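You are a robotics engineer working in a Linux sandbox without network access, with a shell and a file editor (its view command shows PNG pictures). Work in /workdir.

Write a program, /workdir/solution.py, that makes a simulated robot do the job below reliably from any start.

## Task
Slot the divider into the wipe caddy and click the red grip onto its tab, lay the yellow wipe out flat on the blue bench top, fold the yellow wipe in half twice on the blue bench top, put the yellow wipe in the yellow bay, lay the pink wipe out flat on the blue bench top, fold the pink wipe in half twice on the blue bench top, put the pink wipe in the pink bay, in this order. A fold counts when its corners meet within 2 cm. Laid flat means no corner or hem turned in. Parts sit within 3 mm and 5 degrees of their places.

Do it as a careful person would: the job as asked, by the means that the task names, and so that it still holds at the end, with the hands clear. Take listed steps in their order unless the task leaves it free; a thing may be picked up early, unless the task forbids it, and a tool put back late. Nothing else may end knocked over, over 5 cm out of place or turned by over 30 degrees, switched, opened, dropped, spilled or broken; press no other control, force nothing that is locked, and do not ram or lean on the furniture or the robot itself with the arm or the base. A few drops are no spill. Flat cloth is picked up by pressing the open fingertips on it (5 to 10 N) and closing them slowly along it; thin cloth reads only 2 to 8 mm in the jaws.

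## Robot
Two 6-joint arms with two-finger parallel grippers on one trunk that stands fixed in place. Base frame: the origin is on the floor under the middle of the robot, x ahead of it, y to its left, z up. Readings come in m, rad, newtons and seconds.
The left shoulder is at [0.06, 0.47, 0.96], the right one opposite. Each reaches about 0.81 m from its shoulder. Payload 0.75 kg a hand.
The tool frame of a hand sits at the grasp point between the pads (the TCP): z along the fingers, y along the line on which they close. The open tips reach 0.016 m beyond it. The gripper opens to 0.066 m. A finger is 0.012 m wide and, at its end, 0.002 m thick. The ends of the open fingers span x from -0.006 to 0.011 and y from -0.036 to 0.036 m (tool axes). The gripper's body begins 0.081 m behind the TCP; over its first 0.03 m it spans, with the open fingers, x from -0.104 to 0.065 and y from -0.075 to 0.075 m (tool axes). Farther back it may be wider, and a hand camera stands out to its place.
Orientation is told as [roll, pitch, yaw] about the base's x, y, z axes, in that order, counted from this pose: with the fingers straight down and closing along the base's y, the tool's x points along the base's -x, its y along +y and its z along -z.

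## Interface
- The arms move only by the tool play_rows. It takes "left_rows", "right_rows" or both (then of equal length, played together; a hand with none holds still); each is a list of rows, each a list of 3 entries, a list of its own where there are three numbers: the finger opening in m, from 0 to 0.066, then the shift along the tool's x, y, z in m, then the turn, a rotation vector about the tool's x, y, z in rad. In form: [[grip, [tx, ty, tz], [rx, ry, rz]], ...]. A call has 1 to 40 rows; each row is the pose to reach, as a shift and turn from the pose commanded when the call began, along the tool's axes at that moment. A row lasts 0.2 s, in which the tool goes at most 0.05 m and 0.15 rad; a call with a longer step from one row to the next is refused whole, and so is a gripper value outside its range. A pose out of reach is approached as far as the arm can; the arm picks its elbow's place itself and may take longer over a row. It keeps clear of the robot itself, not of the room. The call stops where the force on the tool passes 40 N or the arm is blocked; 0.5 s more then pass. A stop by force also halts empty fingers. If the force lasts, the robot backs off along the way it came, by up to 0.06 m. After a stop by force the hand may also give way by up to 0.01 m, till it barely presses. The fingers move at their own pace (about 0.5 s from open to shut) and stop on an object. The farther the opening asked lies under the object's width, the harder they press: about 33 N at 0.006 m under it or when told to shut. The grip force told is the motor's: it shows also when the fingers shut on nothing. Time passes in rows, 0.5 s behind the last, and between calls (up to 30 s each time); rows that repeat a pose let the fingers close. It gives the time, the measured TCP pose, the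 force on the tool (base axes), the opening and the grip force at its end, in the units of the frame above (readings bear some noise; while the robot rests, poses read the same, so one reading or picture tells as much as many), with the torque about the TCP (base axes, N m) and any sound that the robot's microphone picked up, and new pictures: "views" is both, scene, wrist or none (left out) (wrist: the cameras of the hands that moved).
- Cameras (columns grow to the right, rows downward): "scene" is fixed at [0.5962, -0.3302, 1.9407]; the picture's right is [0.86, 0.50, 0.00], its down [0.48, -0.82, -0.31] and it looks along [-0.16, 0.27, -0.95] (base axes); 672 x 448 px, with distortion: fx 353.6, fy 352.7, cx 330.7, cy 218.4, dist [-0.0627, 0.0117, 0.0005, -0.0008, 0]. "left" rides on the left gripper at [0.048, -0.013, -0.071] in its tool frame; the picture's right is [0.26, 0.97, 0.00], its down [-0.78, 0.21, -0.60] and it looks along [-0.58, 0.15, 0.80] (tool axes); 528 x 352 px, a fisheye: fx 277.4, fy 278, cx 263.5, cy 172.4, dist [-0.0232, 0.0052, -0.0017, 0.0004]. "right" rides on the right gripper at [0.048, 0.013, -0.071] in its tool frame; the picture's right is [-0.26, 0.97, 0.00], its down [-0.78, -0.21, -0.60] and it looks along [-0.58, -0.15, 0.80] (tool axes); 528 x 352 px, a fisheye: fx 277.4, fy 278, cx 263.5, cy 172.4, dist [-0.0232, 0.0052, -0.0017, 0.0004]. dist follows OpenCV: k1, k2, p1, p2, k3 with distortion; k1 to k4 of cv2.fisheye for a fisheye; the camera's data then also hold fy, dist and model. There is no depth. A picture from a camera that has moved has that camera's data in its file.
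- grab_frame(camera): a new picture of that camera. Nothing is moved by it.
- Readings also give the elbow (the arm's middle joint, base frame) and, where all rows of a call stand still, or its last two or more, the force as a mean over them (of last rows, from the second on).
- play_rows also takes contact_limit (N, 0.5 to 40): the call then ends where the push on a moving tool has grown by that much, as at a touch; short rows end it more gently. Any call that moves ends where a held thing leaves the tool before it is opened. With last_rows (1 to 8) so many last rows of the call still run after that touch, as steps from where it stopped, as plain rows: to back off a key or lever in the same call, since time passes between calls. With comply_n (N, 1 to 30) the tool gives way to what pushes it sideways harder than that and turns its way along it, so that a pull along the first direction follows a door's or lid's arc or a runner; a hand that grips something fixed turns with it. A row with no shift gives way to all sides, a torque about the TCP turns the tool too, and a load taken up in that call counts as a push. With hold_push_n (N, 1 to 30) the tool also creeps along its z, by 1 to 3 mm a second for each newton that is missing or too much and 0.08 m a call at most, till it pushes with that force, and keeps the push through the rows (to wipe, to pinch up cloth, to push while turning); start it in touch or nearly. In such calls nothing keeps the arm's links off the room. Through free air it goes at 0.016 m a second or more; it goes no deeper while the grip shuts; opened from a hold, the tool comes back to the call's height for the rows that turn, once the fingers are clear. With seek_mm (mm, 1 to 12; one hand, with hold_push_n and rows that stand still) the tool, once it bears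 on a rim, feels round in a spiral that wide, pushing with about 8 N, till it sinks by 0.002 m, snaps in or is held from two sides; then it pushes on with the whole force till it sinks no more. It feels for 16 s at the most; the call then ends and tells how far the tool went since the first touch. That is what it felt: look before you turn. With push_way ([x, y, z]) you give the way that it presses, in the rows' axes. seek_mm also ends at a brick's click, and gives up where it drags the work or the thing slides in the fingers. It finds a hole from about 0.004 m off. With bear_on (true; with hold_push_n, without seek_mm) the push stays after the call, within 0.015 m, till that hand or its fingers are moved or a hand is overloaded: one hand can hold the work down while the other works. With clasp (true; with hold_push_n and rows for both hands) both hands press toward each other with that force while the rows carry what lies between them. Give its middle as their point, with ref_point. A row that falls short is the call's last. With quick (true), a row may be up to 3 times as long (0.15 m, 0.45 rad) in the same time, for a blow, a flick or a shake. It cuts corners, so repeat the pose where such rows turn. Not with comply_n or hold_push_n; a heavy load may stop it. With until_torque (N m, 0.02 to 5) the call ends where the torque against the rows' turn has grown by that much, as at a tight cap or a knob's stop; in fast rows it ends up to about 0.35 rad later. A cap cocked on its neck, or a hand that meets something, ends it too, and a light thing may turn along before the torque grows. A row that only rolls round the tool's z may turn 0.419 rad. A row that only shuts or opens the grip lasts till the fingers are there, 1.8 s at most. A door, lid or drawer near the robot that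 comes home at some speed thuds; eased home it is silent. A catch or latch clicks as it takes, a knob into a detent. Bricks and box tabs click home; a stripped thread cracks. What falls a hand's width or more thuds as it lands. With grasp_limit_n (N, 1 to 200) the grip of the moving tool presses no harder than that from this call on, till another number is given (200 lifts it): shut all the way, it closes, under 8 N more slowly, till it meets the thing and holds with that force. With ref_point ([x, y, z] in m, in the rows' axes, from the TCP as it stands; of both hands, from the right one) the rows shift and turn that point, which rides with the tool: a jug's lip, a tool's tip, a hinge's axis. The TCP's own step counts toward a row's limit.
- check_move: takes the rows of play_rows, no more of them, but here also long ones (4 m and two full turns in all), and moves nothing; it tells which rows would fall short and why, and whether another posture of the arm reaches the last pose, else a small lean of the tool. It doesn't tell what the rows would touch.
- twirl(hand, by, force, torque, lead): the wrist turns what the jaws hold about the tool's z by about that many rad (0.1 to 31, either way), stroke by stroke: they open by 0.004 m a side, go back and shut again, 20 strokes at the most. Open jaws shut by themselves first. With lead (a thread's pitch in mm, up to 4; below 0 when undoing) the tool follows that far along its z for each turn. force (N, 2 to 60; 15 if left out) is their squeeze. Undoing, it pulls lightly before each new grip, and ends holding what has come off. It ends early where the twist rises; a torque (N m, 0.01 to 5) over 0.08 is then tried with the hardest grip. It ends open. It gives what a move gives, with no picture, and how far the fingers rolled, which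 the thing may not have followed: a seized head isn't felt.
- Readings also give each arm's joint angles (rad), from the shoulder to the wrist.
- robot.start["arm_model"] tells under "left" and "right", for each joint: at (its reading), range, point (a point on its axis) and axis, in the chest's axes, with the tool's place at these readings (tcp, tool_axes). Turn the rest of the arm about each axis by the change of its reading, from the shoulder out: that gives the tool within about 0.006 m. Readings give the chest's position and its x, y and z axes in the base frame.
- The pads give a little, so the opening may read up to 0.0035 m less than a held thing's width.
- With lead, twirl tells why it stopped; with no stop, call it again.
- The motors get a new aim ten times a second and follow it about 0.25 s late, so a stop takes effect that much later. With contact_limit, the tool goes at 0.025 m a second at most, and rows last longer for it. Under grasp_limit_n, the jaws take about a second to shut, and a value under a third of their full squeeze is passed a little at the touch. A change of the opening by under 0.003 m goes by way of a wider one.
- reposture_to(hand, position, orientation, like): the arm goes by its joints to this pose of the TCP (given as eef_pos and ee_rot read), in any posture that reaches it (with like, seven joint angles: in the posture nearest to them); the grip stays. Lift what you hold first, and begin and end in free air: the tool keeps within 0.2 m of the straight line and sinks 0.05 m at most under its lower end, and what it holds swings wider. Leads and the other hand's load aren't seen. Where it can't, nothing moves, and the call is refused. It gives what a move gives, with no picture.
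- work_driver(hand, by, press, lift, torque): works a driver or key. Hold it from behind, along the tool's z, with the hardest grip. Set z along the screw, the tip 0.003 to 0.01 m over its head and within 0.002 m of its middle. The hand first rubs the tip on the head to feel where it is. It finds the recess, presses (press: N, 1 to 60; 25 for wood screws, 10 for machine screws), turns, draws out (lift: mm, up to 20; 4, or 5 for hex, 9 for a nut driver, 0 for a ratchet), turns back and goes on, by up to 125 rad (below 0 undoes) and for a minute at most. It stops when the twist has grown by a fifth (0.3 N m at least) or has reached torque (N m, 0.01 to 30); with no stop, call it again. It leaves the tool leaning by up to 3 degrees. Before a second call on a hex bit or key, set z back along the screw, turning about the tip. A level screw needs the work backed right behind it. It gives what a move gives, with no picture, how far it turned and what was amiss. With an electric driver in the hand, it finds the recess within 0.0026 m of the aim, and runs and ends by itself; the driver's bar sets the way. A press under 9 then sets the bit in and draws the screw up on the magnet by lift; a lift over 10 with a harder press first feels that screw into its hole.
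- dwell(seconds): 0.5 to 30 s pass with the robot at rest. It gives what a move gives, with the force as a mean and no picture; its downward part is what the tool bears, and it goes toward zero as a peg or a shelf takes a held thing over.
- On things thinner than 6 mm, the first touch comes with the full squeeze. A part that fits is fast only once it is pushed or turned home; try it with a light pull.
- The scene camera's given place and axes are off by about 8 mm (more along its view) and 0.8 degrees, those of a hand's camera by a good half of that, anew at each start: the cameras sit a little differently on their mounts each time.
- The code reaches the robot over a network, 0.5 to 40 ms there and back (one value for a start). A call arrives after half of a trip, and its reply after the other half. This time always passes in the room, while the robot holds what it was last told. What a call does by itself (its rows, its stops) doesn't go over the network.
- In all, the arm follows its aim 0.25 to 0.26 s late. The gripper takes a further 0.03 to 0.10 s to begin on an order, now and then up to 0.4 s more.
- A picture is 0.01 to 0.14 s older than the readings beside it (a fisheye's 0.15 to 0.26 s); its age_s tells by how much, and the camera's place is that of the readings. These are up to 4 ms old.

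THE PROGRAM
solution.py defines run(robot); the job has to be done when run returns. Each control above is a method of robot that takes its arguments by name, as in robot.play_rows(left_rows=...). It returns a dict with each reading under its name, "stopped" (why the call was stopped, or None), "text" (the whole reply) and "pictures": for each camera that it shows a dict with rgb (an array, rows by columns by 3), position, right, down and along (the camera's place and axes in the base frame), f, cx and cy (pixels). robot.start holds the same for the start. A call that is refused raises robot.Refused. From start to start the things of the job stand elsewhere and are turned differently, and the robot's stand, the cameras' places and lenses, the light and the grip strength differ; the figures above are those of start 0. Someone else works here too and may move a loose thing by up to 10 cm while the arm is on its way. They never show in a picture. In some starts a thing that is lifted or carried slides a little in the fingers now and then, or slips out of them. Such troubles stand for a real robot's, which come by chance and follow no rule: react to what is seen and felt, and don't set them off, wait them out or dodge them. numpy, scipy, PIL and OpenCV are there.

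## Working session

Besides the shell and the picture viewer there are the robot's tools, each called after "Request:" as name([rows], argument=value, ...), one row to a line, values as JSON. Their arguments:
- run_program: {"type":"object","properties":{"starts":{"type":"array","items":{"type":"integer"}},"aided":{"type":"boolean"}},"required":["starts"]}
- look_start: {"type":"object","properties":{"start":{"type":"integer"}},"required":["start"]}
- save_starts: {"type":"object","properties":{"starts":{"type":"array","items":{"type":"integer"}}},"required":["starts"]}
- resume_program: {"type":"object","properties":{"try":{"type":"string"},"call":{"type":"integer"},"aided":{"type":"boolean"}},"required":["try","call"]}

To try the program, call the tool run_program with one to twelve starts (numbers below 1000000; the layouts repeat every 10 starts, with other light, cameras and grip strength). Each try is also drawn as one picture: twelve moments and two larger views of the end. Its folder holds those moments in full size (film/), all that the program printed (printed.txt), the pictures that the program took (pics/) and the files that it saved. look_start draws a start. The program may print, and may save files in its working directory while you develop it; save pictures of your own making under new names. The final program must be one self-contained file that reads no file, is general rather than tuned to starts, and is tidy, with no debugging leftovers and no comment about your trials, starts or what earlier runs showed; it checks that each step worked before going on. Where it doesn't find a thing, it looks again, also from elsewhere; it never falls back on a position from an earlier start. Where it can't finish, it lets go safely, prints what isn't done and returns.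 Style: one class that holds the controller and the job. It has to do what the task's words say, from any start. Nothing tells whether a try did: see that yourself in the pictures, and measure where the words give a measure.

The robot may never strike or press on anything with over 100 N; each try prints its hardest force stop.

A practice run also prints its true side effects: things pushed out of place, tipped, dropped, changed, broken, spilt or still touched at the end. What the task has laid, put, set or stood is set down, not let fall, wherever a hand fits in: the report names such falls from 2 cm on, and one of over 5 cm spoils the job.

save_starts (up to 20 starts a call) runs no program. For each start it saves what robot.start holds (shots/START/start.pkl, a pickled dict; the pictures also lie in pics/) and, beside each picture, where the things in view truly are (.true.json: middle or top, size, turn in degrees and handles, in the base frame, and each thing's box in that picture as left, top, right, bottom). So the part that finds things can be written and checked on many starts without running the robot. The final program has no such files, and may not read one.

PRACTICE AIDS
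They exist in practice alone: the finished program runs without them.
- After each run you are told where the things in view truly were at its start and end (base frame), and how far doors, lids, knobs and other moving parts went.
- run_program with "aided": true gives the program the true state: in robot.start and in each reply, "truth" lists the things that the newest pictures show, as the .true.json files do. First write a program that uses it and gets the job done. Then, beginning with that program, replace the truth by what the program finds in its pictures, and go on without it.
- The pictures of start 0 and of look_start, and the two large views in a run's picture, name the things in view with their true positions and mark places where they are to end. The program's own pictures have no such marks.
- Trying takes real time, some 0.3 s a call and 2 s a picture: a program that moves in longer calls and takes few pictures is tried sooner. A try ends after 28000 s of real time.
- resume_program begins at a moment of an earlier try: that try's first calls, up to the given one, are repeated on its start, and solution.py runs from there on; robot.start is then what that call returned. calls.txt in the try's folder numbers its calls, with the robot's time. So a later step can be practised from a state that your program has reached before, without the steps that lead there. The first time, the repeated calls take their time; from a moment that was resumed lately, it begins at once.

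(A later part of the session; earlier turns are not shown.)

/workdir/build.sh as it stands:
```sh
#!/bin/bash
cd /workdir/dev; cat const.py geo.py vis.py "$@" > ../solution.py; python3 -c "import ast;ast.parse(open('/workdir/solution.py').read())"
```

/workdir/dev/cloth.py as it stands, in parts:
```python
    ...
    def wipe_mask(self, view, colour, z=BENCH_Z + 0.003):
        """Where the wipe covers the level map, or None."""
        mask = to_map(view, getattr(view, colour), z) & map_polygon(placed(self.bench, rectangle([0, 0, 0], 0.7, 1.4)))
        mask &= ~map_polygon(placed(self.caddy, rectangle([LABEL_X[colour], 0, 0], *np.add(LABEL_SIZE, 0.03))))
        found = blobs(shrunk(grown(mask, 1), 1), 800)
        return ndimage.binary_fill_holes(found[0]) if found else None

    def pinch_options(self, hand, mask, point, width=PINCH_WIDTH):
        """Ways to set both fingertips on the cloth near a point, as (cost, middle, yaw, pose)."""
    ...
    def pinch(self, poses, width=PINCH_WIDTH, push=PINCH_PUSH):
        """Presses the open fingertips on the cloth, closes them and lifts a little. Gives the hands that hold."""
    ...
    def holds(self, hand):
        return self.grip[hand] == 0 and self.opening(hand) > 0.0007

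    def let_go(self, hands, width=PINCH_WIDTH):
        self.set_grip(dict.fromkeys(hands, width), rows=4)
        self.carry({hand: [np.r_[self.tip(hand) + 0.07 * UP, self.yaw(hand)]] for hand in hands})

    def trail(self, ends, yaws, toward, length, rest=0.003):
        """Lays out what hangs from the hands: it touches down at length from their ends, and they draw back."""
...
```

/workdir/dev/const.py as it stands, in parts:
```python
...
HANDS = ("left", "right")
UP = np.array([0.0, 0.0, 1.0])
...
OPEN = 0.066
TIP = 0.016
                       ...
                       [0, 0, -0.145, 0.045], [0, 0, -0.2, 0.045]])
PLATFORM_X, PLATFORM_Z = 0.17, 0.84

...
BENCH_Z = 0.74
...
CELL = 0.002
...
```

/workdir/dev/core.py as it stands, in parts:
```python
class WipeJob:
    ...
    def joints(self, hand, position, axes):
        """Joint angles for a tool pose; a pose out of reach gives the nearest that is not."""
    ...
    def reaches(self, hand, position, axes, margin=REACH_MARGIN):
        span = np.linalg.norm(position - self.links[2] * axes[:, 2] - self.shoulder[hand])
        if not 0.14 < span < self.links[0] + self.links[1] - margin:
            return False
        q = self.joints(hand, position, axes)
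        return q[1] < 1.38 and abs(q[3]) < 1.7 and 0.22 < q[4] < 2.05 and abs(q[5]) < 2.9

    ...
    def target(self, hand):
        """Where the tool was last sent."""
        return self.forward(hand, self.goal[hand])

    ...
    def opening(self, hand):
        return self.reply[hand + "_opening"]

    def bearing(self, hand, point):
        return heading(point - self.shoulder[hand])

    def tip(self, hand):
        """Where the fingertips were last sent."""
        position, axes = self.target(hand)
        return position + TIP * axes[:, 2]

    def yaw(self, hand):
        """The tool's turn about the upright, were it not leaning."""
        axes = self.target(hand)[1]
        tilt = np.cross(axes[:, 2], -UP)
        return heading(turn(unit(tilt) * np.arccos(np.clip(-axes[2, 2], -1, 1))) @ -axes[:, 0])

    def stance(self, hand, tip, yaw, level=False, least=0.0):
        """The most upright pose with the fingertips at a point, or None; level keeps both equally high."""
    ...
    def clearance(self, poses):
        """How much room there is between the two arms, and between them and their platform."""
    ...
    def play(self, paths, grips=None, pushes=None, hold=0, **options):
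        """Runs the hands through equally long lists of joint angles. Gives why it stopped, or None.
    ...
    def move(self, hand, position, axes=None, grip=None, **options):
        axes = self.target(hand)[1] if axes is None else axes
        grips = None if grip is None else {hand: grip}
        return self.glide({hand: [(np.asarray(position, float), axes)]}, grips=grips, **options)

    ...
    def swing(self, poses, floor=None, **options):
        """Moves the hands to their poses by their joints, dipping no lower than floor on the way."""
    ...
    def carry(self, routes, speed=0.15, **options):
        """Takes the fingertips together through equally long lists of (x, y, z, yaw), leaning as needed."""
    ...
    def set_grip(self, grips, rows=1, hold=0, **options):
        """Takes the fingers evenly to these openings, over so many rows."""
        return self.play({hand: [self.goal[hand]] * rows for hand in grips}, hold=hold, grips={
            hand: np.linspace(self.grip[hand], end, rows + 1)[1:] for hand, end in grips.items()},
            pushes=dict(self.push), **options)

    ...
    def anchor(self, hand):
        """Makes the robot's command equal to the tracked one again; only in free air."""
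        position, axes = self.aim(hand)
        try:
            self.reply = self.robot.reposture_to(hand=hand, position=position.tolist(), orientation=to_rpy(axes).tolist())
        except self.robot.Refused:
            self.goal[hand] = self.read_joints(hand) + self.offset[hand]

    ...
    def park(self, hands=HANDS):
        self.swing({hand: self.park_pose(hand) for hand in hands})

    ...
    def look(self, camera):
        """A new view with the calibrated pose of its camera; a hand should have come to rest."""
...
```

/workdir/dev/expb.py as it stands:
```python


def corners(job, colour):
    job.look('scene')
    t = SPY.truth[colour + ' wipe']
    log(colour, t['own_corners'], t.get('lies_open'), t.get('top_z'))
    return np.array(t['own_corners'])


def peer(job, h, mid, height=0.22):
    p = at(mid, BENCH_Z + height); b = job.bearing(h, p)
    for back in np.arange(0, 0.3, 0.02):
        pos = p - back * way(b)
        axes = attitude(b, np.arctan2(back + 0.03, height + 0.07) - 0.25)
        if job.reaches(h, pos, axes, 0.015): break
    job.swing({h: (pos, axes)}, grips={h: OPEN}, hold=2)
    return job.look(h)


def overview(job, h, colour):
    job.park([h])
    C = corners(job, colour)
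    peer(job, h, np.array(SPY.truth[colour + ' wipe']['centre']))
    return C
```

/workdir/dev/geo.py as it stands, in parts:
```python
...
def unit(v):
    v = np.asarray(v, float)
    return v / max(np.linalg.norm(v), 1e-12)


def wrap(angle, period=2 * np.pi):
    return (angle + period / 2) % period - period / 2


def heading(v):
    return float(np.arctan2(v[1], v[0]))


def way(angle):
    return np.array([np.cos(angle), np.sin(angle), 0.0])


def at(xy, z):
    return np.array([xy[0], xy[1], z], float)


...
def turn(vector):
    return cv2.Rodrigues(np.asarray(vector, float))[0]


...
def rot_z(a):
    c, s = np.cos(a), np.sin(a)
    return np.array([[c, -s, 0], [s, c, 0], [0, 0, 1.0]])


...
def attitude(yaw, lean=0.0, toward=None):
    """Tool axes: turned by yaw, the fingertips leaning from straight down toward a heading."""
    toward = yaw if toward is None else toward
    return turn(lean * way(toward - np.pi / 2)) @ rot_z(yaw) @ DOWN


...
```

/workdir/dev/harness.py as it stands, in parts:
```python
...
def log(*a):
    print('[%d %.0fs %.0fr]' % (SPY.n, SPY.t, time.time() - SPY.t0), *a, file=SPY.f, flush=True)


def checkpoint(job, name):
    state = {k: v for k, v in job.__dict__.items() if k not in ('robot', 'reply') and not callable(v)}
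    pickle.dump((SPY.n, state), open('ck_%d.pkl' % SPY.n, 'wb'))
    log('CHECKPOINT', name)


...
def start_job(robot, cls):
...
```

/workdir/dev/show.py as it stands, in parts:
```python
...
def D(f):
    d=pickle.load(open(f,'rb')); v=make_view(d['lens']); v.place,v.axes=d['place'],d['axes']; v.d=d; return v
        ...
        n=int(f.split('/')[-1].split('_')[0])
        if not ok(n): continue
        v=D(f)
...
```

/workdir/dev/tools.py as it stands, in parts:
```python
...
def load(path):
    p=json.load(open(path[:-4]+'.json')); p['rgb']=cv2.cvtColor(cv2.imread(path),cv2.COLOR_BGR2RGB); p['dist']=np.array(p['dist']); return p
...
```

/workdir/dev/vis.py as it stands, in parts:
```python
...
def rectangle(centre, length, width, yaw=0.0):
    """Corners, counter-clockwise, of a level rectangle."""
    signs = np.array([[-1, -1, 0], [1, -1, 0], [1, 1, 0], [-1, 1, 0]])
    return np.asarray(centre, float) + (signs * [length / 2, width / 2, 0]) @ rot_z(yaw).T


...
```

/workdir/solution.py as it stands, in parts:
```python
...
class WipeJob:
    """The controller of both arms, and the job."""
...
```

View /workdir/v/m.png

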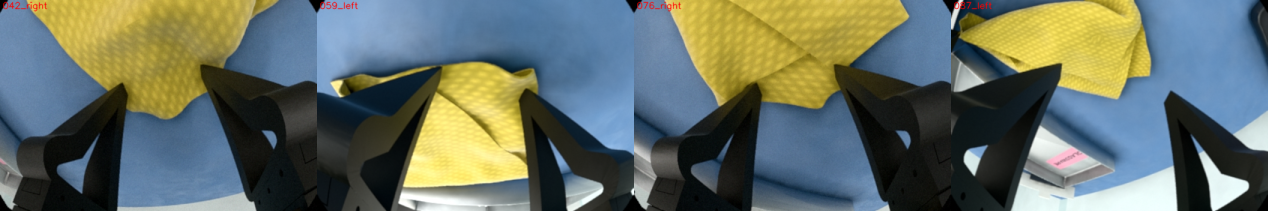

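```bash
cd /workdir; cat >> dev/cloth.py <<'EOF'

    def lay_by_both(self, middle, length, span=None, toward=0.0):
        """Lifts what both hands hold, turns their line across the way toward and lays it out from middle."""
        tips = {hand: self.tip(hand) for hand in HANDS}
        line, centre = (tips["left"] - tips["right"]) * [1, 1, 0], (tips["left"] + tips["right"]) / 2
        span = span or np.linalg.norm(line)
        spin = wrap(np.pi / 2 + wrap(toward, np.pi) - heading(line))
        top = at(middle, BENCH_Z + length + 0.03) + (length + 0.03) * way(toward)
        sides = {"left": 0.5, "right": -0.5}
        routes = {hand: [np.r_[at(centre + t * (top - centre), centre[2] + np.sqrt(t) * (top - centre)[2])
                               + sides[hand] * (np.linalg.norm(line) * (1 - t) + t * span) * way(heading(line) + t * spin),
                               self.yaw(hand) + t * spin] for t in np.linspace(0, 1, 7)[1:]] for hand in HANDS}
        self.carry(routes)
        across = way(heading(line) + spin)
        self.trail({hand: middle + sides[hand] * span * across for hand in HANDS},
                   {hand: routes[hand][-1][3] for hand in HANDS}, toward, length)
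EOF
cat > dev/exp4.py <<'EOF'


def run(robot):
    job = start_job(robot, WipeJob)
    colour = job.colour = 'yellow'
    job.park(['right'])
    view = job.look('scene'); C = corners(job, colour)
    mask = job.wipe_mask(view, colour)
    opts = [o for o in job.pinch_options('right', mask, C[0]) if job.clearance({'left': job.target('left'), 'right': o[3]}) > 0.01]
    log([(round(o[0], 3), round(o[2], 2)) for o in opts])
    job.pinch({'right': opts[0][3]})
    job.lay_by_both(np.array([0.27, 0.015, BENCH_Z]), 0.25)
    corners(job, colour)
    for h in HANDS: job.look(h)
    job.let_go(HANDS)
    overview(job, 'left', colour)
    job.park()
    checkpoint(job, 'flat')
EOF
./build.sh core.py cloth.py harness.py expb.py exp4.py; echo /workdir/runs/014_start3/ck_70.pkl > resume.txt
```

```text
(no output)
```

Request:
resume_program(try="014_start3", call=70, aided=true)

```text
start 3: the program crashed; ended at 155 s after 3 calls; force stops 0; side effects: wp yellow is still touched; picture: runs/015_start3/film.png
truly, at the start (base frame, m): divider middle [0.585, -0.442, 0.779], turned 3.0 degrees; red grip middle [0.467, -0.509, 0.751], turned -137.0 degrees; yellow wipe middle [0.337, 0.394, 0.761], its own corners [[0.308, 0.498, 0.745], [0.342, 0.421, 0.745], [0.436, 0.345, 0.774], [0.25, 0.382, 0.745]], 28% lying open; blue bench top top [0.51, 0.05, 0.74], turned -90.0 degrees; yellow bay top [0.355, -0.25, 0.744], turned -90.0 degrees; pink wipe middle [0.569, 0.413, 0.765], its own corners [[0.592, 0.491, 0.742], [0.534, 0.413, 0.741], [0.508, 0.288, 0.745], [0.679, 0.44, 0.755]], 29% lying open; pink bay top [0.555, -0.25, 0.744], turned -90.0 degrees; white wash tray middle [0.34, 0.378, 0.752], turned -99.0 degrees; wipe caddy middle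 [0.455, -0.25, 0.76], turned -90.0 degrees; black wash tray middle [0.593, 0.298, 0.752], turned -84.0 degrees
truly, at the end (base frame, m): divider middle [0.585, -0.442, 0.779], turned 3.0 degrees; red grip middle [0.467, -0.509, 0.751], turned -137.0 degrees; yellow wipe middle [0.346, 0.026, 0.755], its own corners [[0.457, 0.108, 0.743], [0.416, -0.084, 0.741], [0.421, -0.059, 0.776], [0.223, 0.155, 0.767]], 45% lying open; blue bench top top [0.51, 0.05, 0.74], turned -90.0 degrees; yellow bay top [0.355, -0.25, 0.744], turned -90.0 degrees; pink wipe middle [0.569, 0.413, 0.765], its own corners [[0.592, 0.491, 0.742], [0.534, 0.413, 0.741], [0.508, 0.288, 0.745], [0.679, 0.44, 0.755]], 29% lying open; pink bay top [0.555, -0.25, 0.744], turned -90.0 degrees; white wash tray middle [0.34, 0.378, 0.752], turned -99.0 degrees; black wash tray middle [0.593, 0.298, 0.752], turned -84.0 degrees
Traceback (most recent call last):
  File "solution.py", line 984, in run
    job.pinch({'right': opts[0][3]})
                        ~~~~^^^
IndexError: list index out of range
```

```bash
cd /workdir; r=$(ls -t runs | head -1); cat runs/$r/log.txt; python3 dev/show.py $r 3 0.75 74-
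```

```text
[73 155s 11r] yellow [[0.457, 0.108, 0.743], [0.416, -0.084, 0.741], [0.421, -0.059, 0.776], [0.223, 0.155, 0.767]] 0.45 0.792
[73 155s 11r] []Traceback (most recent call last):
  File "/workdir/dev/show.py", line 32, in <module>
    mont(ims,cols,'/workdir/v/m.png',scale)
    ~~~~^^^^^^^^^^^^^^^^^^^^^^^^^^^^^^^^^^^
  File "/workdir/mont.py", line 5, in mont
    h=max(i.shape[0] for i in ims); w=max(i.shape[1] for i in ims)
ValueError: max() iterable argument is empty
```

View /workdir/v/m.png

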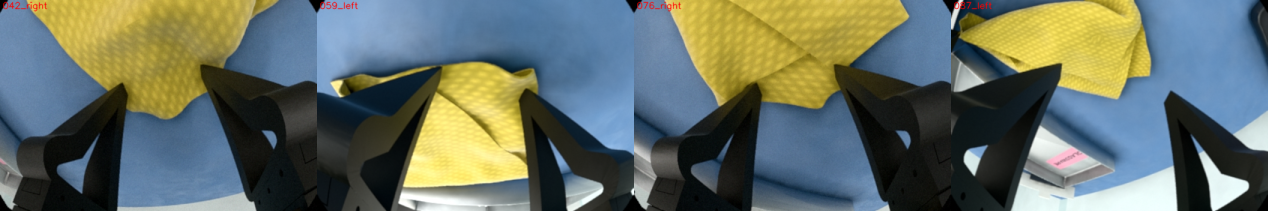

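```bash
cd /workdir; cat > dev/off.py <<'EOF'
import sys; sys.path.insert(0,'/workdir/dev')
from show import *
exec(open('/workdir/solution.py').read())
def log(*a): print(*a)
def J(ck):
    job=WipeJob.__new__(WipeJob); job.__dict__.update(pickle.load(open('/workdir/runs/'+ck+'.pkl','rb'))[1]); return job
EOF
python3 - <<'EOF'
exec(open('/workdir/dev/off.py').read())
job=J('014_start3/ck_70'); v=D('runs/015_start3/dbg/072_scene.pkl'); mask=job.wipe_mask(v,'yellow')
print(job.clearance({'left':job.target('left')}))
for o in job.pinch_options('right',mask,np.array([0.457,0.108,0.743])): print(o[:3],o[3][1][2,2],job.clearance({'left':job.target('left'),'right':o[3]}))
EOF
```

```text
-0.01610049411164028
(np.float64(0.04043711410124136), array([0.421, 0.102, 0.74 ]), np.float64(1.2308666213631354)) -0.9047516632199634 -0.01610049411164028
(np.float64(0.04150558191415278), array([0.421, 0.096, 0.74 ]), np.float64(0.969067233563986)) -0.9210609940028851 -0.01610049411164028
(np.float64(0.041770730859597385), array([0.421, 0.102, 0.74 ]), np.float64(1.492666009162285)) -0.8775825618903728 -0.01610049411164028
(np.float64(0.04256490110240517), array([0.427, 0.084, 0.74 ]), np.float64(0.44546845796568724)) -0.9047516632199634 -0.01610049411164028
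(np.float64(0.042715258595185795), array([0.423, 0.09 , 0.74 ]), np.float64(0.7072678457648367)) -0.9210609940028851 -0.01610049411164028
(np.float64(0.0460984028967686), array([0.431, 0.082, 0.74 ]), np.float64(0.18366907016653777)) -0.7899922314973651 -0.02263750657579336
(np.float64(0.04836418219708868), array([0.421, 0.096, 0.74 ]), np.float64(1.7544653969614343)) -0.7648421872844884 -0.01610049411164028
(np.float64(0.05103320509731328), array([0.431, 0.082, 0.74 ]), np.float64(3.3252617237563307)) -0.7899922314973651 -0.022637506575793373
(np.float64(0.05329898439763336), array([0.421, 0.096, 0.74 ]), np.float64(-1.3871272566283588)) -0.7648421872844884 -0.01610049411164028
```

```bash
cd /workdir; sed -i 's/PLATFORM_X, PLATFORM_Z = 0.17, 0.84/PLATFORM_X, PLATFORM_Z = 0.16, 0.83/' dev/const.py; sed -i "s/o\[3\]}) > 0.01\]/o[3]}) > -0.02]/" dev/exp4.py; ./build.sh core.py cloth.py harness.py expb.py exp4.py
```

```text
(no output)
```

Request:
resume_program(try="014_start3", call=70, aided=true)

```text
start 3: the program ran to its end; ended at 204 s after 25 calls; force stops 0; side effects: none; picture: runs/016_start3/film.png
truly, at the start (base frame, m): divider middle [0.585, -0.442, 0.779], turned 3.0 degrees; red grip middle [0.467, -0.509, 0.751], turned -137.0 degrees; yellow wipe middle [0.337, 0.394, 0.761], its own corners [[0.308, 0.498, 0.745], [0.342, 0.421, 0.745], [0.436, 0.345, 0.774], [0.25, 0.382, 0.745]], 28% lying open; blue bench top top [0.51, 0.05, 0.74], turned -90.0 degrees; yellow bay top [0.355, -0.25, 0.744], turned -90.0 degrees; pink wipe middle [0.569, 0.413, 0.765], its own corners [[0.592, 0.491, 0.742], [0.534, 0.413, 0.741], [0.508, 0.288, 0.745], [0.679, 0.44, 0.755]], 29% lying open; pink bay top [0.555, -0.25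, 0.744], turned -90.0 degrees; white wash tray middle [0.34, 0.378, 0.752], turned -99.0 degrees; wipe caddy middle [0.455, -0.25, 0.76], turned -90.0 degrees; black wash tray middle [0.593, 0.298, 0.752], turned -84.0 degrees
truly, at the end (base frame, m): divider middle [0.585, -0.442, 0.779], turned 3.0 degrees; red grip middle [0.467, -0.509, 0.751], turned -137.0 degrees; yellow wipe middle [0.344, -0.006, 0.745], its own corners [[0.287, -0.117, 0.752], [0.45, -0.136, 0.746], [0.49, 0.099, 0.741], [0.288, 0.094, 0.752]], 68% lying open; blue bench top top [0.51, 0.05, 0.74], turned -90.0 degrees; yellow bay top [0.355, -0.25, 0.744], turned -90.0 degrees; pink wipe middle [0.569, 0.413, 0.765], its own corners [[0.592, 0.491, 0.742], [0.534, 0.413, 0.741], [0.508, 0.288, 0.745], [0.679, 0.44, 0.755]], 29% lying open; pink bay top [0.555, -0.25, 0.744], turned -90.0 degrees; white wash tray middle [0.34, 0.378, 0.752], turned -99.0 degrees
```

```bash
cd /workdir; r=$(ls -t runs | head -1); cat runs/$r/log.txt; rm v/m.png; python3 dev/show.py $r 3 0.75 74-
```

```text
[73 155s 10r] yellow [[0.457, 0.108, 0.743], [0.416, -0.084, 0.741], [0.421, -0.059, 0.776], [0.223, 0.155, 0.767]] 0.45 0.792
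[73 155s 10r] [(np.float64(0.04), np.float64(1.23)), (np.float64(0.041), np.float64(0.97)), (np.float64(0.042), np.float64(1.49)), (np.float64(0.043), np.float64(0.45)), (np.float64(0.043), np.float64(0.71)), (np.float64(0.048), np.float64(1.75)), (np.float64(0.053), np.float64(-1.39))]
[77 165s 29r] down right [1.  4.8 5.7] [-6.6, -9.2, 11.2] roll -4 lean 0.44
[80 174s 46r] pinched right 0.0025
[83 180s 59r] hang {'left': 0.0022, 'right': 0.0025}
[84 180s 59r] yellow [[0.564, -0.098, 0.995], [0.523, -0.133, 0.792], [0.481, 0.098, 0.757], [0.562, 0.109, 1.019]] 0.14 1.033
[86 185s 69r] yellow [[0.288, -0.101, 0.746], [0.45, -0.136, 0.746], [0.49, 0.099, 0.741], [0.288, 0.111, 0.742]] 0.66 0.768
[92 193s 80r] yellow [[0.287, -0.117, 0.752], [0.45, -0.136, 0.746], [0.49, 0.099, 0.741], [0.288, 0.094, 0.752]] 0.68 0.768
[95 204s 87r] CHECKPOINT flat
```

View /workdir/v/m.png

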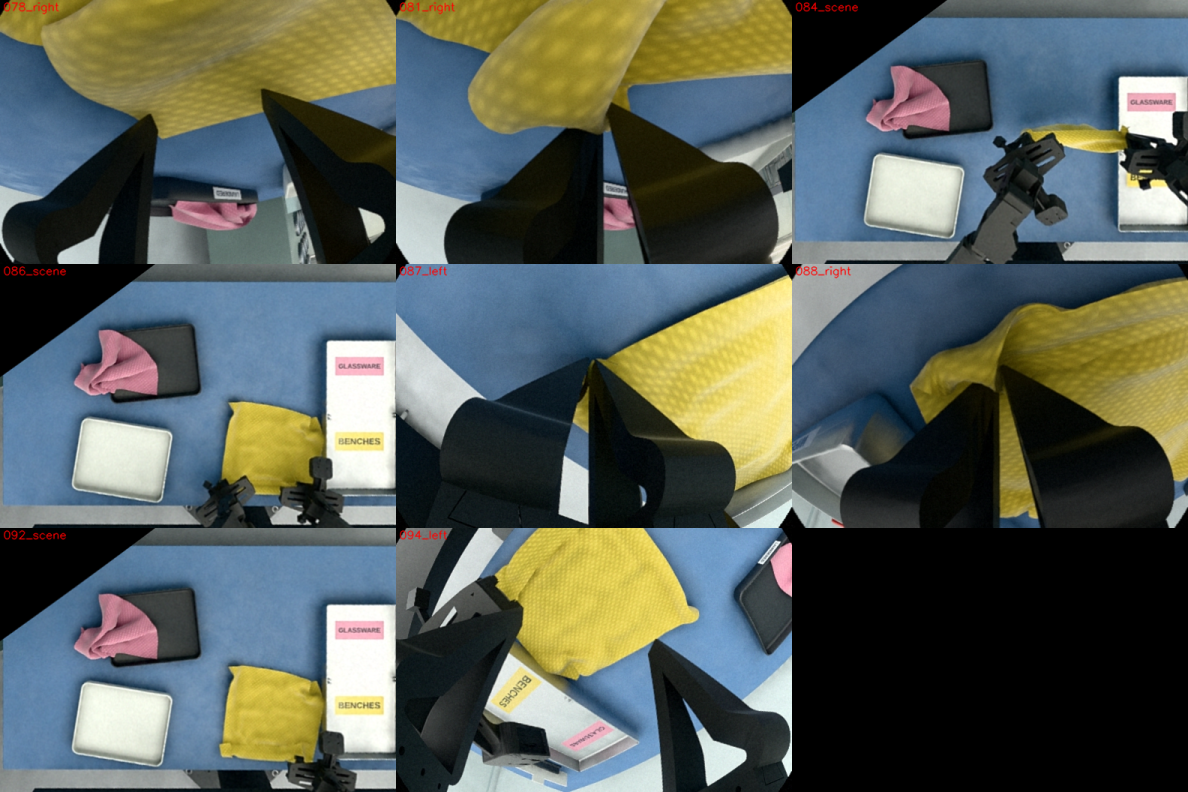

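```bash
cd /workdir; cat >> dev/expb.py <<'EOF'


def catch(job, h, corner, out, inset=0.025, gap=0.005, tilt=0.06, push=7, pics=True, rows=4):
    """Edge catch: the outer finger stands on the bench beyond the corner."""
    width = inset + gap
    middle = at(corner, BENCH_Z) + (gap - width / 2) * way(out)
    b = job.bearing(h, middle); yaw = b + wrap(out + np.pi / 2 - b, np.pi)
    pose = job.stance(h, middle, yaw, level=True)
    axes = turn(tilt * way(out + np.pi / 2)) @ pose[1]
    pose = middle + 0.0005 * UP - TIP * axes[:, 2], axes
    job.swing({h: (pose[0] + 0.04 * UP, axes)}, grips={h: width}, floor=0.82)
    job.anchor(h)
    job.move(h, pose[0], speed=0.06)
    job.play({h: [job.goal[h]] * 2}, pushes={h: [push / 2, push]}, hold=1)
    p, R = job.pose(h)
    msg = 'catch %s in %.3f gap %.3f tilt %.2f: err %s real tilt %.3f lean %.2f F %s' % (h, inset, gap, tilt, (1000 * (p - pose[0])).round(1), -R[2, 1] * np.sign(R[:, 1] @ way(out)), np.arccos(-R[2, 2]), job.reply[h + '_wrist_force'])
    if pics: job.look(h)
    job.set_grip({h: 0}, rows=rows)
    o = job.opening(h)
    job.move(h, pose[0] + 0.035 * UP, speed=0.06, hold=1)
    log(msg, 'open', o, job.opening(h))
    if pics: job.look(h)
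    return job.holds(h)
EOF
cat > dev/exp4.py <<'EOF'


def run(robot):
    job = start_job(robot, WipeJob)
    colour = job.colour = 'yellow'
    goal = rectangle([0.39, 0.04, BENCH_Z], 0.28, 0.28)
    for k, h, variant in ((2, 'left', (0.025, 0.005, 0.06)), (3, 'left', (0.03, 0.008, 0.06)), (1, 'right', (0.03, 0.008, 0.06)), (0, 'right', (0.025, 0.008, 0.0)),
                          (2, 'left', (0.02, 0.008, 0.1)), (3, 'left', (0.03, 0.01, 0.0))):
        C = corners(job, colour)
        out = heading(goal[k] - goal.mean(0))
        if catch(job, h, C[k], out, *variant):
            C = corners(job, colour); log('corner from tip', (1000 * (C[k] - job.tip(h))).round(0))
            end = goal[k] - 0.015 * way(out)
            job.carry({h: [np.r_[at(end, 0.765), job.yaw(h)], np.r_[at(end, 0.745), job.yaw(h)]]}, speed=0.08)
        job.let_go([h], 0.03)
        job.move(h, job.target(h)[0], hold=1); job.look(h)
        if k % 2: job.park([h])
    corners(job, colour)
    checkpoint(job, 'flat')
EOF
./build.sh core.py cloth.py harness.py expb.py exp4.py; echo /workdir/runs/016_start3/ck_95.pkl > resume.txt
```

```text
(no output)
```

Request:
resume_program(try="016_start3", call=95, aided=true)

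```text
start 3: the program ran to its end; ended at 337 s after 92 calls; force stops 0; side effects: none; picture: runs/017_start3/film.png
truly, at the start (base frame, m): divider middle [0.585, -0.442, 0.779], turned 3.0 degrees; red grip middle [0.467, -0.509, 0.751], turned -137.0 degrees; yellow wipe middle [0.337, 0.394, 0.761], its own corners [[0.308, 0.498, 0.745], [0.342, 0.421, 0.745], [0.436, 0.345, 0.774], [0.25, 0.382, 0.745]], 28% lying open; blue bench top top [0.51, 0.05, 0.74], turned -90.0 degrees; yellow bay top [0.355, -0.25, 0.744], turned -90.0 degrees; pink wipe middle [0.569, 0.413, 0.765], its own corners [[0.592, 0.491, 0.742], [0.534, 0.413, 0.741], [0.508, 0.288, 0.745], [0.679, 0.44, 0.755]], 29% lying open; pink bay top [0.555, -0.25, 0.744], turned -90.0 degrees; white wash tray middle [0.34, 0.378, 0.752], turned -99.0 degrees; wipe caddy middle [0.455, -0.25, 0.76], turned -90.0 degrees; black wash tray middle [0.593, 0.298, 0.752], turned -84.0 degrees
truly, at the end (base frame, m): divider middle [0.585, -0.442, 0.779], turned 3.0 degrees; red grip middle [0.467, -0.509, 0.751], turned -137.0 degrees; yellow wipe middle [0.363, 0.098, 0.744], its own corners [[0.319, -0.021, 0.752], [0.482, -0.043, 0.756], [0.506, 0.204, 0.741], [0.263, 0.196, 0.75]], 72% lying open; blue bench top top [0.51, 0.05, 0.74], turned -90.0 degrees; yellow bay top [0.355, -0.25, 0.744], turned -90.0 degrees; pink wipe middle [0.58, 0.44, 0.764], its own corners [[0.587, 0.522, 0.741], [0.544, 0.439, 0.741], [0.524, 0.313, 0.745], [0.704, 0.473, 0.747]], 32% lying open; pink bay top [0.555, -0.25, 0.744], turned -90.0 degrees; wipe caddy middle [0.455, -0.25, 0.76], turned -90.0 degrees; white wash tray middle [0.34, 0.378, 0.752], turned -99.0 degrees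; divider rest middle [0.585, -0.442, 0.752], turned 3.0 degrees
```

```bash
cd /workdir; r=$(ls -t runs | head -1); cat runs/$r/log.txt; rm v/m.png; sed -i "s/if not ok(n): continue/if not ok(n) or ('scene' in f and 'w' in os.environ.get('ONLY','')): continue/; s/^import sys; /import sys,os; /" dev/show.py; ONLY=w python3 dev/show.py $r 3 0.6 96-
```

```text
[96 204s 1r] yellow [[0.287, -0.117, 0.752], [0.45, -0.136, 0.746], [0.49, 0.099, 0.741], [0.288, 0.094, 0.752]] 0.68 0.768
[103 221s 24r] catch left in 0.025 gap 0.005 tilt 0.06: err [-2.  -1.3 -1. ] real tilt 0.065 lean 0.06 F [-7.2, 5.9, 12.3] open 0.0067 0.0022
[105 221s 26r] yellow [[0.292, -0.116, 0.752], [0.461, -0.146, 0.747], [0.481, 0.092, 0.774], [0.29, 0.097, 0.755]] 0.69 0.78
[105 221s 26r] corner from tip [-2.  0. -2.]
[111 228s 39r] yellow [[0.363, -0.073, 0.752], [0.536, -0.085, 0.746], [0.533, 0.176, 0.744], [0.329, 0.138, 0.755]] 0.72 0.761
[118 242s 60r] catch left in 0.030 gap 0.008 tilt 0.06: err [1.1 0.7 2.5] real tilt 0.065 lean 0.07 F [-0.8, 1.5, 16.3] open 0.0022 0.002
[120 242s 62r] yellow [[0.361, -0.072, 0.752], [0.534, -0.081, 0.747], [0.524, 0.178, 0.748], [0.322, 0.134, 0.776]] 0.69 0.786
[120 242s 62r] corner from tip [-15.   4.   1.]
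[127 253s 76r] yellow [[0.34, -0.031, 0.752], [0.51, 0.0, 0.747], [0.45, 0.235, 0.741], [0.232, 0.155, 0.771]] 0.7 0.771
[134 267s 91r] catch right in 0.030 gap 0.008 tilt 0.06: err [-0.9  2.8  3.8] real tilt 0.060 lean 0.30 F [-14.4, -14.1, 16.7] open 0.0022 0.002
[136 267s 93r] yellow [[0.35, -0.035, 0.752], [0.506, 0.006, 0.774], [0.461, 0.236, 0.741], [0.234, 0.146, 0.77]] 0.72 0.774
[136 267s 93r] corner from tip [ 4. -2. -2.]
[143 282s 115r] yellow [[0.356, -0.086, 0.752], [0.523, -0.104, 0.755], [0.538, 0.147, 0.741], [0.291, 0.12, 0.771]] 0.73 0.772
[150 294s 129r] catch right in 0.025 gap 0.008 tilt 0.00: err [-1.   1.4  1.4] real tilt 0.003 lean 0.00 F [-0.5, 0.3, 14.8] open 0.0006 0.0003
[156 298s 136r] yellow [[0.361, -0.089, 0.752], [0.519, -0.11, 0.755], [0.536, 0.139, 0.741], [0.29, 0.115, 0.77]] 0.73 0.771
[163 310s 149r] catch left in 0.020 gap 0.008 tilt 0.10: err [-1.8 -1.5 -0.8] real tilt 0.099 lean 0.10 F [-1.9, 2.0, 12.9] open 0.0022 0.0022
[165 310s 151r] yellow [[0.366, -0.085, 0.752], [0.531, -0.098, 0.756], [0.529, 0.141, 0.767], [0.297, 0.121, 0.771]] 0.72 0.777
[165 310s 151r] corner from tip [-3.  6. -8.]
[171 316s 163r] yellow [[0.384, -0.075, 0.752], [0.549, -0.064, 0.756], [0.525, 0.189, 0.743], [0.289, 0.122, 0.77]] 0.71 0.77
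[178 326s 179r] catch left in 0.030 gap 0.010 tilt 0.00: err [ 0.5 -0.9  1.5] real tilt 0.004 lean 0.00 F [-3.3, 4.2, 14.3] open 0.0034 0.0031
[180 326s 181r] yellow [[0.375, -0.066, 0.752], [0.54, -0.066, 0.756], [0.529, 0.19, 0.742], [0.303, 0.132, 0.771]] 0.71 0.785
[180 326s 181r] corner from tip [ 7. 17. -5.]
[187 337s 197r] yellow [[0.319, -0.021, 0.752], [0.482, -0.043, 0.756], [0.506, 0.204, 0.741], [0.263, 0.196, 0.75]] 0.72 0.766
[187 337s 197r] CHECKPOINT flat
```

View /workdir/v/m.png

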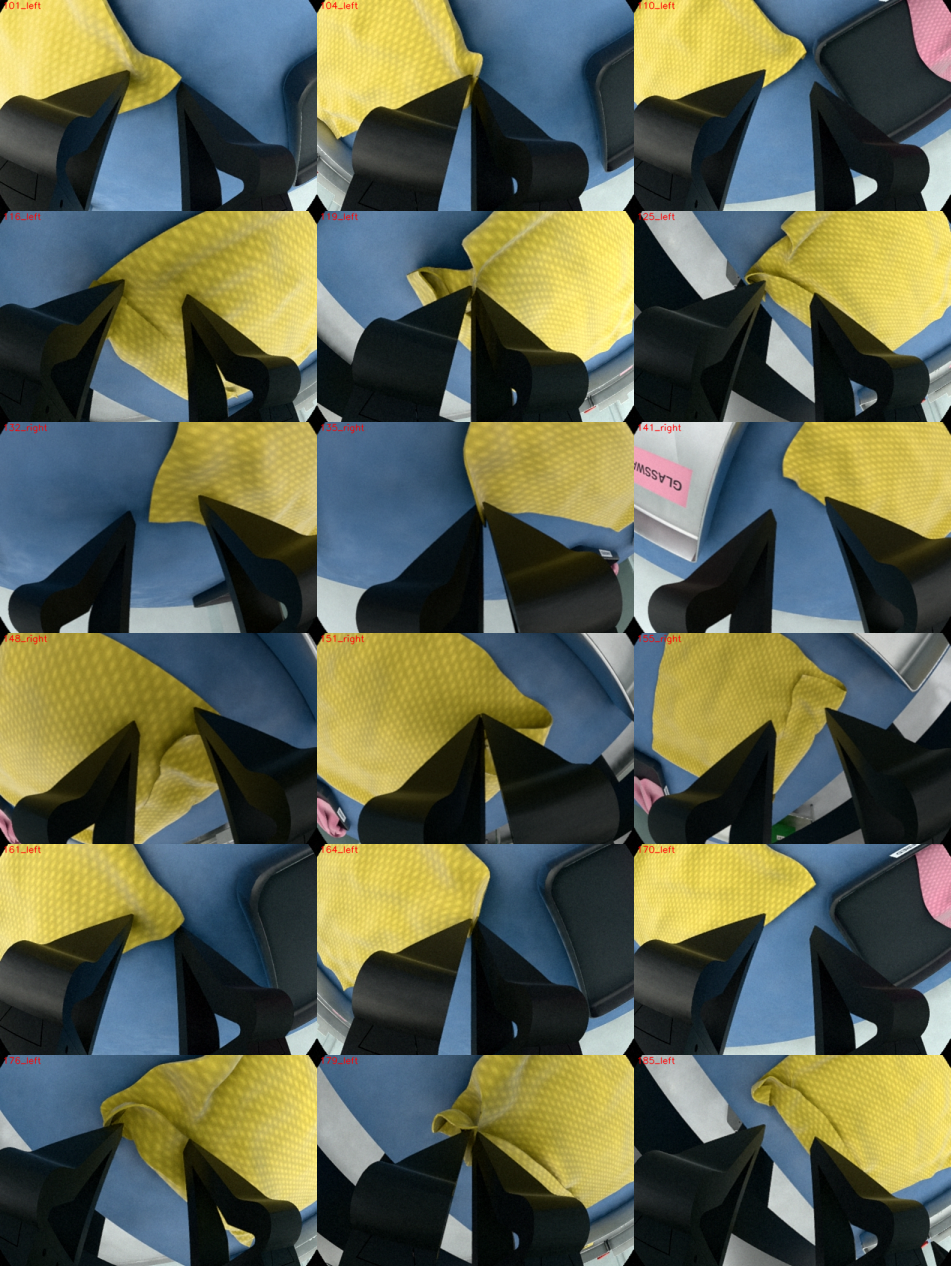

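```bash
cd /workdir; cat > dev/exp4.py <<'EOF'


def run(robot):
    job = start_job(robot, WipeJob)
    colour = job.colour = 'yellow'
    for k, h, out in ((2, 'left', 0.8), (1, 'right', -0.8)):
        for i in range(3):
            C = corners(job, colour)
            if catch(job, h, C[k], out, 0.022, 0.008, 0.07, pics=False): break
    C = corners(job, colour); log([(1000 * (C[k] - job.tip(h))).round(0) for k, h in ((2, 'left'), (1, 'right'))])
    y = 0.04
    job.carry({h: [np.r_[0.5, y + s * 0.12, 1.11, job.yaw(h)]] for h, s in (('left', 1), ('right', -1))}, hold=5)
    for span in (0.255, 0.27, 0.28, 0.29):
        job.carry({h: [np.r_[0.5, y + s * span / 2, 1.11, job.yaw(h)]] for h, s in (('left', 1), ('right', -1))}, hold=3, speed=0.05)
        C = corners(job, colour)
        log(span, 'tips', np.linalg.norm(job.pose('left')[0] - job.pose('right')[0]), [job.opening(h) for h in HANDS], [job.reply[h + '_wrist_force'] for h in HANDS], np.linalg.norm(C - np.roll(C, 1, 0), axis=1))
    for h in HANDS: job.look(h)
    checkpoint(job, 'hang2')
    job.trail({h: np.array([0.25, y + s * 0.14, 0]) for h, s in (('left', 1), ('right', -1))}, {h: job.yaw(h) for h in HANDS}, 0.0, 0.30)
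    corners(job, colour)
    job.let_go(HANDS, 0.015)
    job.park()
    C = overview(job, 'left', colour); log(np.linalg.norm(C - np.roll(C, 1, 0), axis=1))
    job.park()
    checkpoint(job, 'flat')
EOF
./build.sh core.py cloth.py harness.py expb.py exp4.py; echo /workdir/runs/017_start3/ck_187.pkl > resume.txt
```

```text
(no output)
```

Request:
resume_program(try="017_start3", call=187, aided=true)

```text
start 3: the program ran to its end; ended at 399 s after 38 calls; force stops 0; side effects: none; picture: runs/018_start3/film.png
truly, at the start (base frame, m): divider middle [0.585, -0.442, 0.779], turned 3.0 degrees; red grip middle [0.467, -0.509, 0.751], turned -137.0 degrees; yellow wipe middle [0.337, 0.394, 0.761], its own corners [[0.308, 0.498, 0.745], [0.342, 0.421, 0.745], [0.436, 0.345, 0.774], [0.25, 0.382, 0.745]], 28% lying open; blue bench top top [0.51, 0.05, 0.74], turned -90.0 degrees; yellow bay top [0.355, -0.25, 0.744], turned -90.0 degrees; pink wipe middle [0.569, 0.413, 0.765], its own corners [[0.592, 0.491, 0.742], [0.534, 0.413, 0.741], [0.508, 0.288, 0.745], [0.679, 0.44, 0.755]], 29% lying open; pink bay top [0.555, -0.25, 0.744], turned -90.0 degrees; white wash tray middle [0.34, 0.378, 0.752], turned -99.0 degrees; wipe caddy middle [0.455, -0.25, 0.76], turned -90.0 degrees; black wash tray middle [0.593, 0.298, 0.752], turned -84.0 degrees
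truly, at the end (base frame, m): divider middle [0.585, -0.442, 0.779], turned 3.0 degrees; red grip middle [0.467, -0.509, 0.751], turned -137.0 degrees; yellow wipe middle [0.345, 0.055, 0.744], its own corners [[0.437, -0.084, 0.741], [0.257, -0.077, 0.764], [0.233, 0.158, 0.767], [0.431, 0.151, 0.741]], 72% lying open; blue bench top top [0.51, 0.05, 0.74], turned -90.0 degrees; yellow bay top [0.355, -0.25, 0.744], turned -90.0 degrees; pink wipe middle [0.58, 0.44, 0.764], its own corners [[0.587, 0.522, 0.741], [0.544, 0.439, 0.741], [0.524, 0.313, 0.745], [0.704, 0.473, 0.747]], 32% lying open; pink bay top [0.555, -0.25, 0.744], turned -90.0 degrees; white wash tray middle [0.34, 0.378, 0.752], turned -99.0 degrees
```

```bash
cd /workdir; r=$(ls -t runs | head -1); cat runs/$r/log.txt; rm v/m.png; python3 dev/show.py $r 3 0.7 212-
```

```text
[188 337s 1r] yellow [[0.319, -0.021, 0.752], [0.482, -0.043, 0.756], [0.506, 0.204, 0.741], [0.263, 0.196, 0.75]] 0.72 0.766
[194 348s 14r] catch left in 0.022 gap 0.008 tilt 0.07: err [-2.1 -0.6 -1.1] real tilt 0.069 lean 0.07 F [-0.5, 0.5, 12.9] open 0.0025 0.0022
[195 348s 15r] yellow [[0.332, -0.012, 0.752], [0.497, -0.027, 0.756], [0.502, 0.201, 0.772], [0.278, 0.201, 0.751]] 0.71 0.783
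[201 363s 34r] catch right in 0.022 gap 0.008 tilt 0.07: err [-0.2 -1.3  2.6] real tilt 0.070 lean 0.17 F [-12.5, -10.1, 18.1] open 0.0017 0.0017
[202 363s 35r] yellow [[0.341, -0.018, 0.752], [0.495, -0.029, 0.778], [0.503, 0.199, 0.777], [0.283, 0.197, 0.751]] 0.71 0.787
[202 363s 35r] [array([2., 0., 1.]), array([ 3., -7.,  3.])]
[205 368s 44r] yellow [[0.477, -0.074, 0.832], [0.493, -0.083, 1.119], [0.498, 0.16, 1.11], [0.475, 0.157, 0.857]] 0.13 1.119
[205 368s 44r] 0.255 tips 0.24434583863794845 [0.0025, 0.0017] [[1.3, -4.7, 1.9], [5.5, 8.8, -0.8]] [0.2324 0.2876 0.2432 0.2541]
[207 369s 47r] yellow [[0.471, -0.078, 0.833], [0.491, -0.086, 1.118], [0.495, 0.161, 1.106], [0.477, 0.155, 0.854]] 0.13 1.118
[207 369s 47r] 0.27 tips 0.24745464289063093 [0.0025, 0.0017] [[16.2, -16.8, 8.3], [5.7, 11.7, -0.6]] [0.234  0.2858 0.2473 0.2527]
[209 371s 49r] yellow [[0.47, -0.077, 0.838], [0.487, -0.087, 1.123], [0.491, 0.161, 1.112], [0.476, 0.155, 0.86]] 0.12 1.123
[209 371s 49r] 0.28 tips 0.24910242684667935 [0.0025, 0.0017] [[-5.7, -2.8, -2.6], [-14.4, -5.8, -11.2]] [0.2331 0.2857 0.2483 0.2525]
[211 372s 52r] yellow [[0.468, -0.076, 0.831], [0.485, -0.087, 1.116], [0.49, 0.161, 1.106], [0.472, 0.156, 0.854]] 0.12 1.116
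[211 372s 52r] 0.29 tips 0.24943108843029663 [0.0025, 0.0017] [[17.6, -21.1, 9.4], [15.8, 22.1, 9.0]] [0.2332 0.2857 0.2483 0.2527]
[213 372s 54r] CHECKPOINT hang2
[214 374s 57r] hang {'left': 0.0025, 'right': 0.0017}
[215 374s 57r] yellow [[0.521, -0.074, 0.793], [0.564, -0.086, 1.076], [0.57, 0.161, 1.07], [0.523, 0.154, 0.816]] 0.19 1.076
[217 379s 68r] yellow [[0.437, -0.082, 0.741], [0.249, -0.083, 0.766], [0.253, 0.164, 0.752], [0.434, 0.153, 0.741]] 0.7 0.766
[222 389s 79r] yellow [[0.437, -0.084, 0.741], [0.257, -0.077, 0.764], [0.233, 0.158, 0.767], [0.431, 0.151, 0.741]] 0.72 0.771
[224 394s 82r] [0.2351 0.1816 0.2362 0.1998]
[225 399s 85r] CHECKPOINT flat
```

View /workdir/v/m.png

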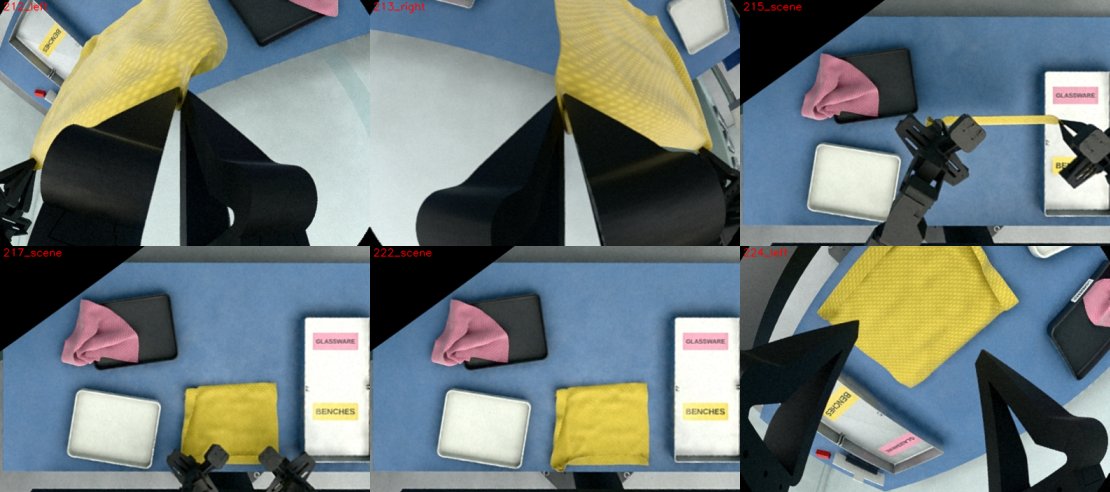

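```bash
cd /workdir; python3 - <<'EOF'
exec(open('/workdir/dev/off.py').read())
job=J('018_start3/ck_225')
for f in ['018_start3/dbg/222_scene','016_start3/dbg/092_scene','010_start0/dbg/034_scene','013_start0/dbg/094_scene','011_start0/dbg/062_scene']:
    v=D('runs/%s.pkl'%f); job.bench,job.caddy=v.d['bench'],v.d['caddy']
    for c,z in (('yellow',0.745),('pink',0.76)):
        m=job.wipe_mask(v,c,z); t=v.d['truth'][c+' wipe']; print(c,m.sum()*CELL**2,t['lies_open'],m.sum()*CELL**2/t['lies_open'])
print(t)
v=D('runs/018_start3/dbg/224_left.pkl'); x=(0.2,0.52); y=(-0.13,0.23); px=0.0005
im=top(v,0.743,x,y,px)
for p in v.d['truth']['yellow wipe']['own_corners']: cv2.circle(im,(int((y[1]-p[1])/px),int((x[1]-p[0])/px)),5,(0,0,255),1)
cv2.imwrite('v/a.png',im)
EOF
```

```text
yellow 0.060267999999999995 0.72 0.08370555555555555
pink 0.027072 0.32 0.0846
yellow 0.059196 0.68 0.08705294117647058
pink 0.024655999999999997 0.29 0.08502068965517241
yellow 0.019063999999999998 0.24 0.07943333333333333
pink 0.023139999999999997 0.27 0.08570370370370368
yellow 0.030955999999999997 0.38 0.08146315789473683
pink 0.02316 0.27 0.08577777777777777
yellow 0.025012 0.3 0.08337333333333334
pink 0.023167999999999998 0.27 0.08580740740740739
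{'name': 'pink wipe', 'centre': [0.569, 0.405, 0.762], 'corners': [[0.682, 0.417, 0.745], [0.54, 0.501, 0.754], [0.515, 0.291, 0.777], [0.564, 0.277, 0.758]], 'top_z': 0.798, 'own_corners': [[0.605, 0.476, 0.745], [0.536, 0.43, 0.745], [0.515, 0.291, 0.777], [0.682, 0.417, 0.745]], 'lies_open': 0.27}
```

View /workdir/v/a.png

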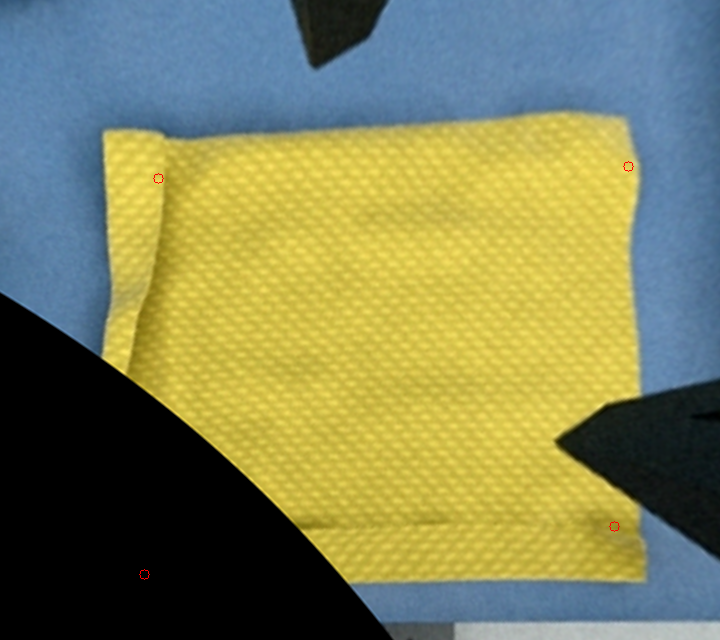

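```bash
cd /workdir; cat >> dev/expb.py <<'EOF'


def facing(toward, lean, roll=0.0):
    return attitude(toward, lean) @ rot_z(roll)


def watch(job, h, point, toward, back=0.2, lean=1.0, roll=0.0):
    """Puts the camera so that point is in the open part of its picture."""
    axes = facing(toward, lean, roll)
    ray = axes @ unit([-0.2, 0, 1.0])
    pos = point - back * ray - axes @ job.mount[h][0]
    assert job.reaches(h, pos, axes), (pos, job.joints(h, pos, axes))
    job.swing({h: (pos, axes)}, grips={h: OPEN}, hold=2)
    return job.look(h)
EOF
cat > dev/exp4.py <<'EOF'


def run(robot):
    job = start_job(robot, WipeJob)
    colour = job.colour = 'yellow'
    C = corners(job, colour)
    catch(job, 'left', np.array([0.465, 0.175, 0.74]), 0.8, 0.03, 0.008, 0.07, pics=False)
    P = np.array([0.40, 0.03, 1.26])
    job.carry({'left': [np.r_[at(P, 1.0), -0.9], np.r_[P, -0.9]]}, hold=5)
    for i in range(4):
        C = corners(job, colour); job.reply = job.robot.dwell(seconds=0.7)
    low = C[np.argmin(C[:, 2])]
    b = job.bearing('right', low)
    watch(job, 'right', low + 0.05 * UP, b, 0.25, 1.2)
    C = corners(job, colour); low = C[np.argmin(C[:, 2])]
    axes = facing(b, 1.45)
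    pos = low + 0.015 * UP
    job.swing({'right': (pos - 0.08 * axes[:, 2], axes)}, hold=2); job.look('right')
    job.move('right', pos, hold=2, speed=0.08); job.look('right')
    job.set_grip({'right': 0}, rows=2, hold=1); job.look('right'); log(job.opening('right'))
    C = corners(job, colour); log(job.pose('right'))
    checkpoint(job, 'lowest')
    Q = np.array([0.40, -0.03, 1.26])
    job.carry({'left': [np.r_[0.42, 0.22, 1.08, -0.6]], 'right': [np.r_[0.40, -0.05, 1.05, b]]})
    job.set_grip({'left': OPEN}, hold=1)
    job.park(['left'])
    job.carry({'right': [np.r_[Q, b]]}, hold=8)
    for spin in (0, -0.8, -1.6, 0.8):
        job.carry({'right': [np.r_[Q, b + spin]]}, hold=6)
        C = corners(job, colour); log(spin, (1000 * (C - job.tip('right'))).round(0).tolist())
        watch(job, 'left', Q - 0.25 * UP, job.bearing('left', Q), 0.36, 1.3)
    checkpoint(job, 'hanging')
EOF
./build.sh core.py cloth.py harness.py expb.py exp4.py; echo /workdir/runs/018_start3/ck_225.pkl > resume.txt
```

```text
(no output)
```

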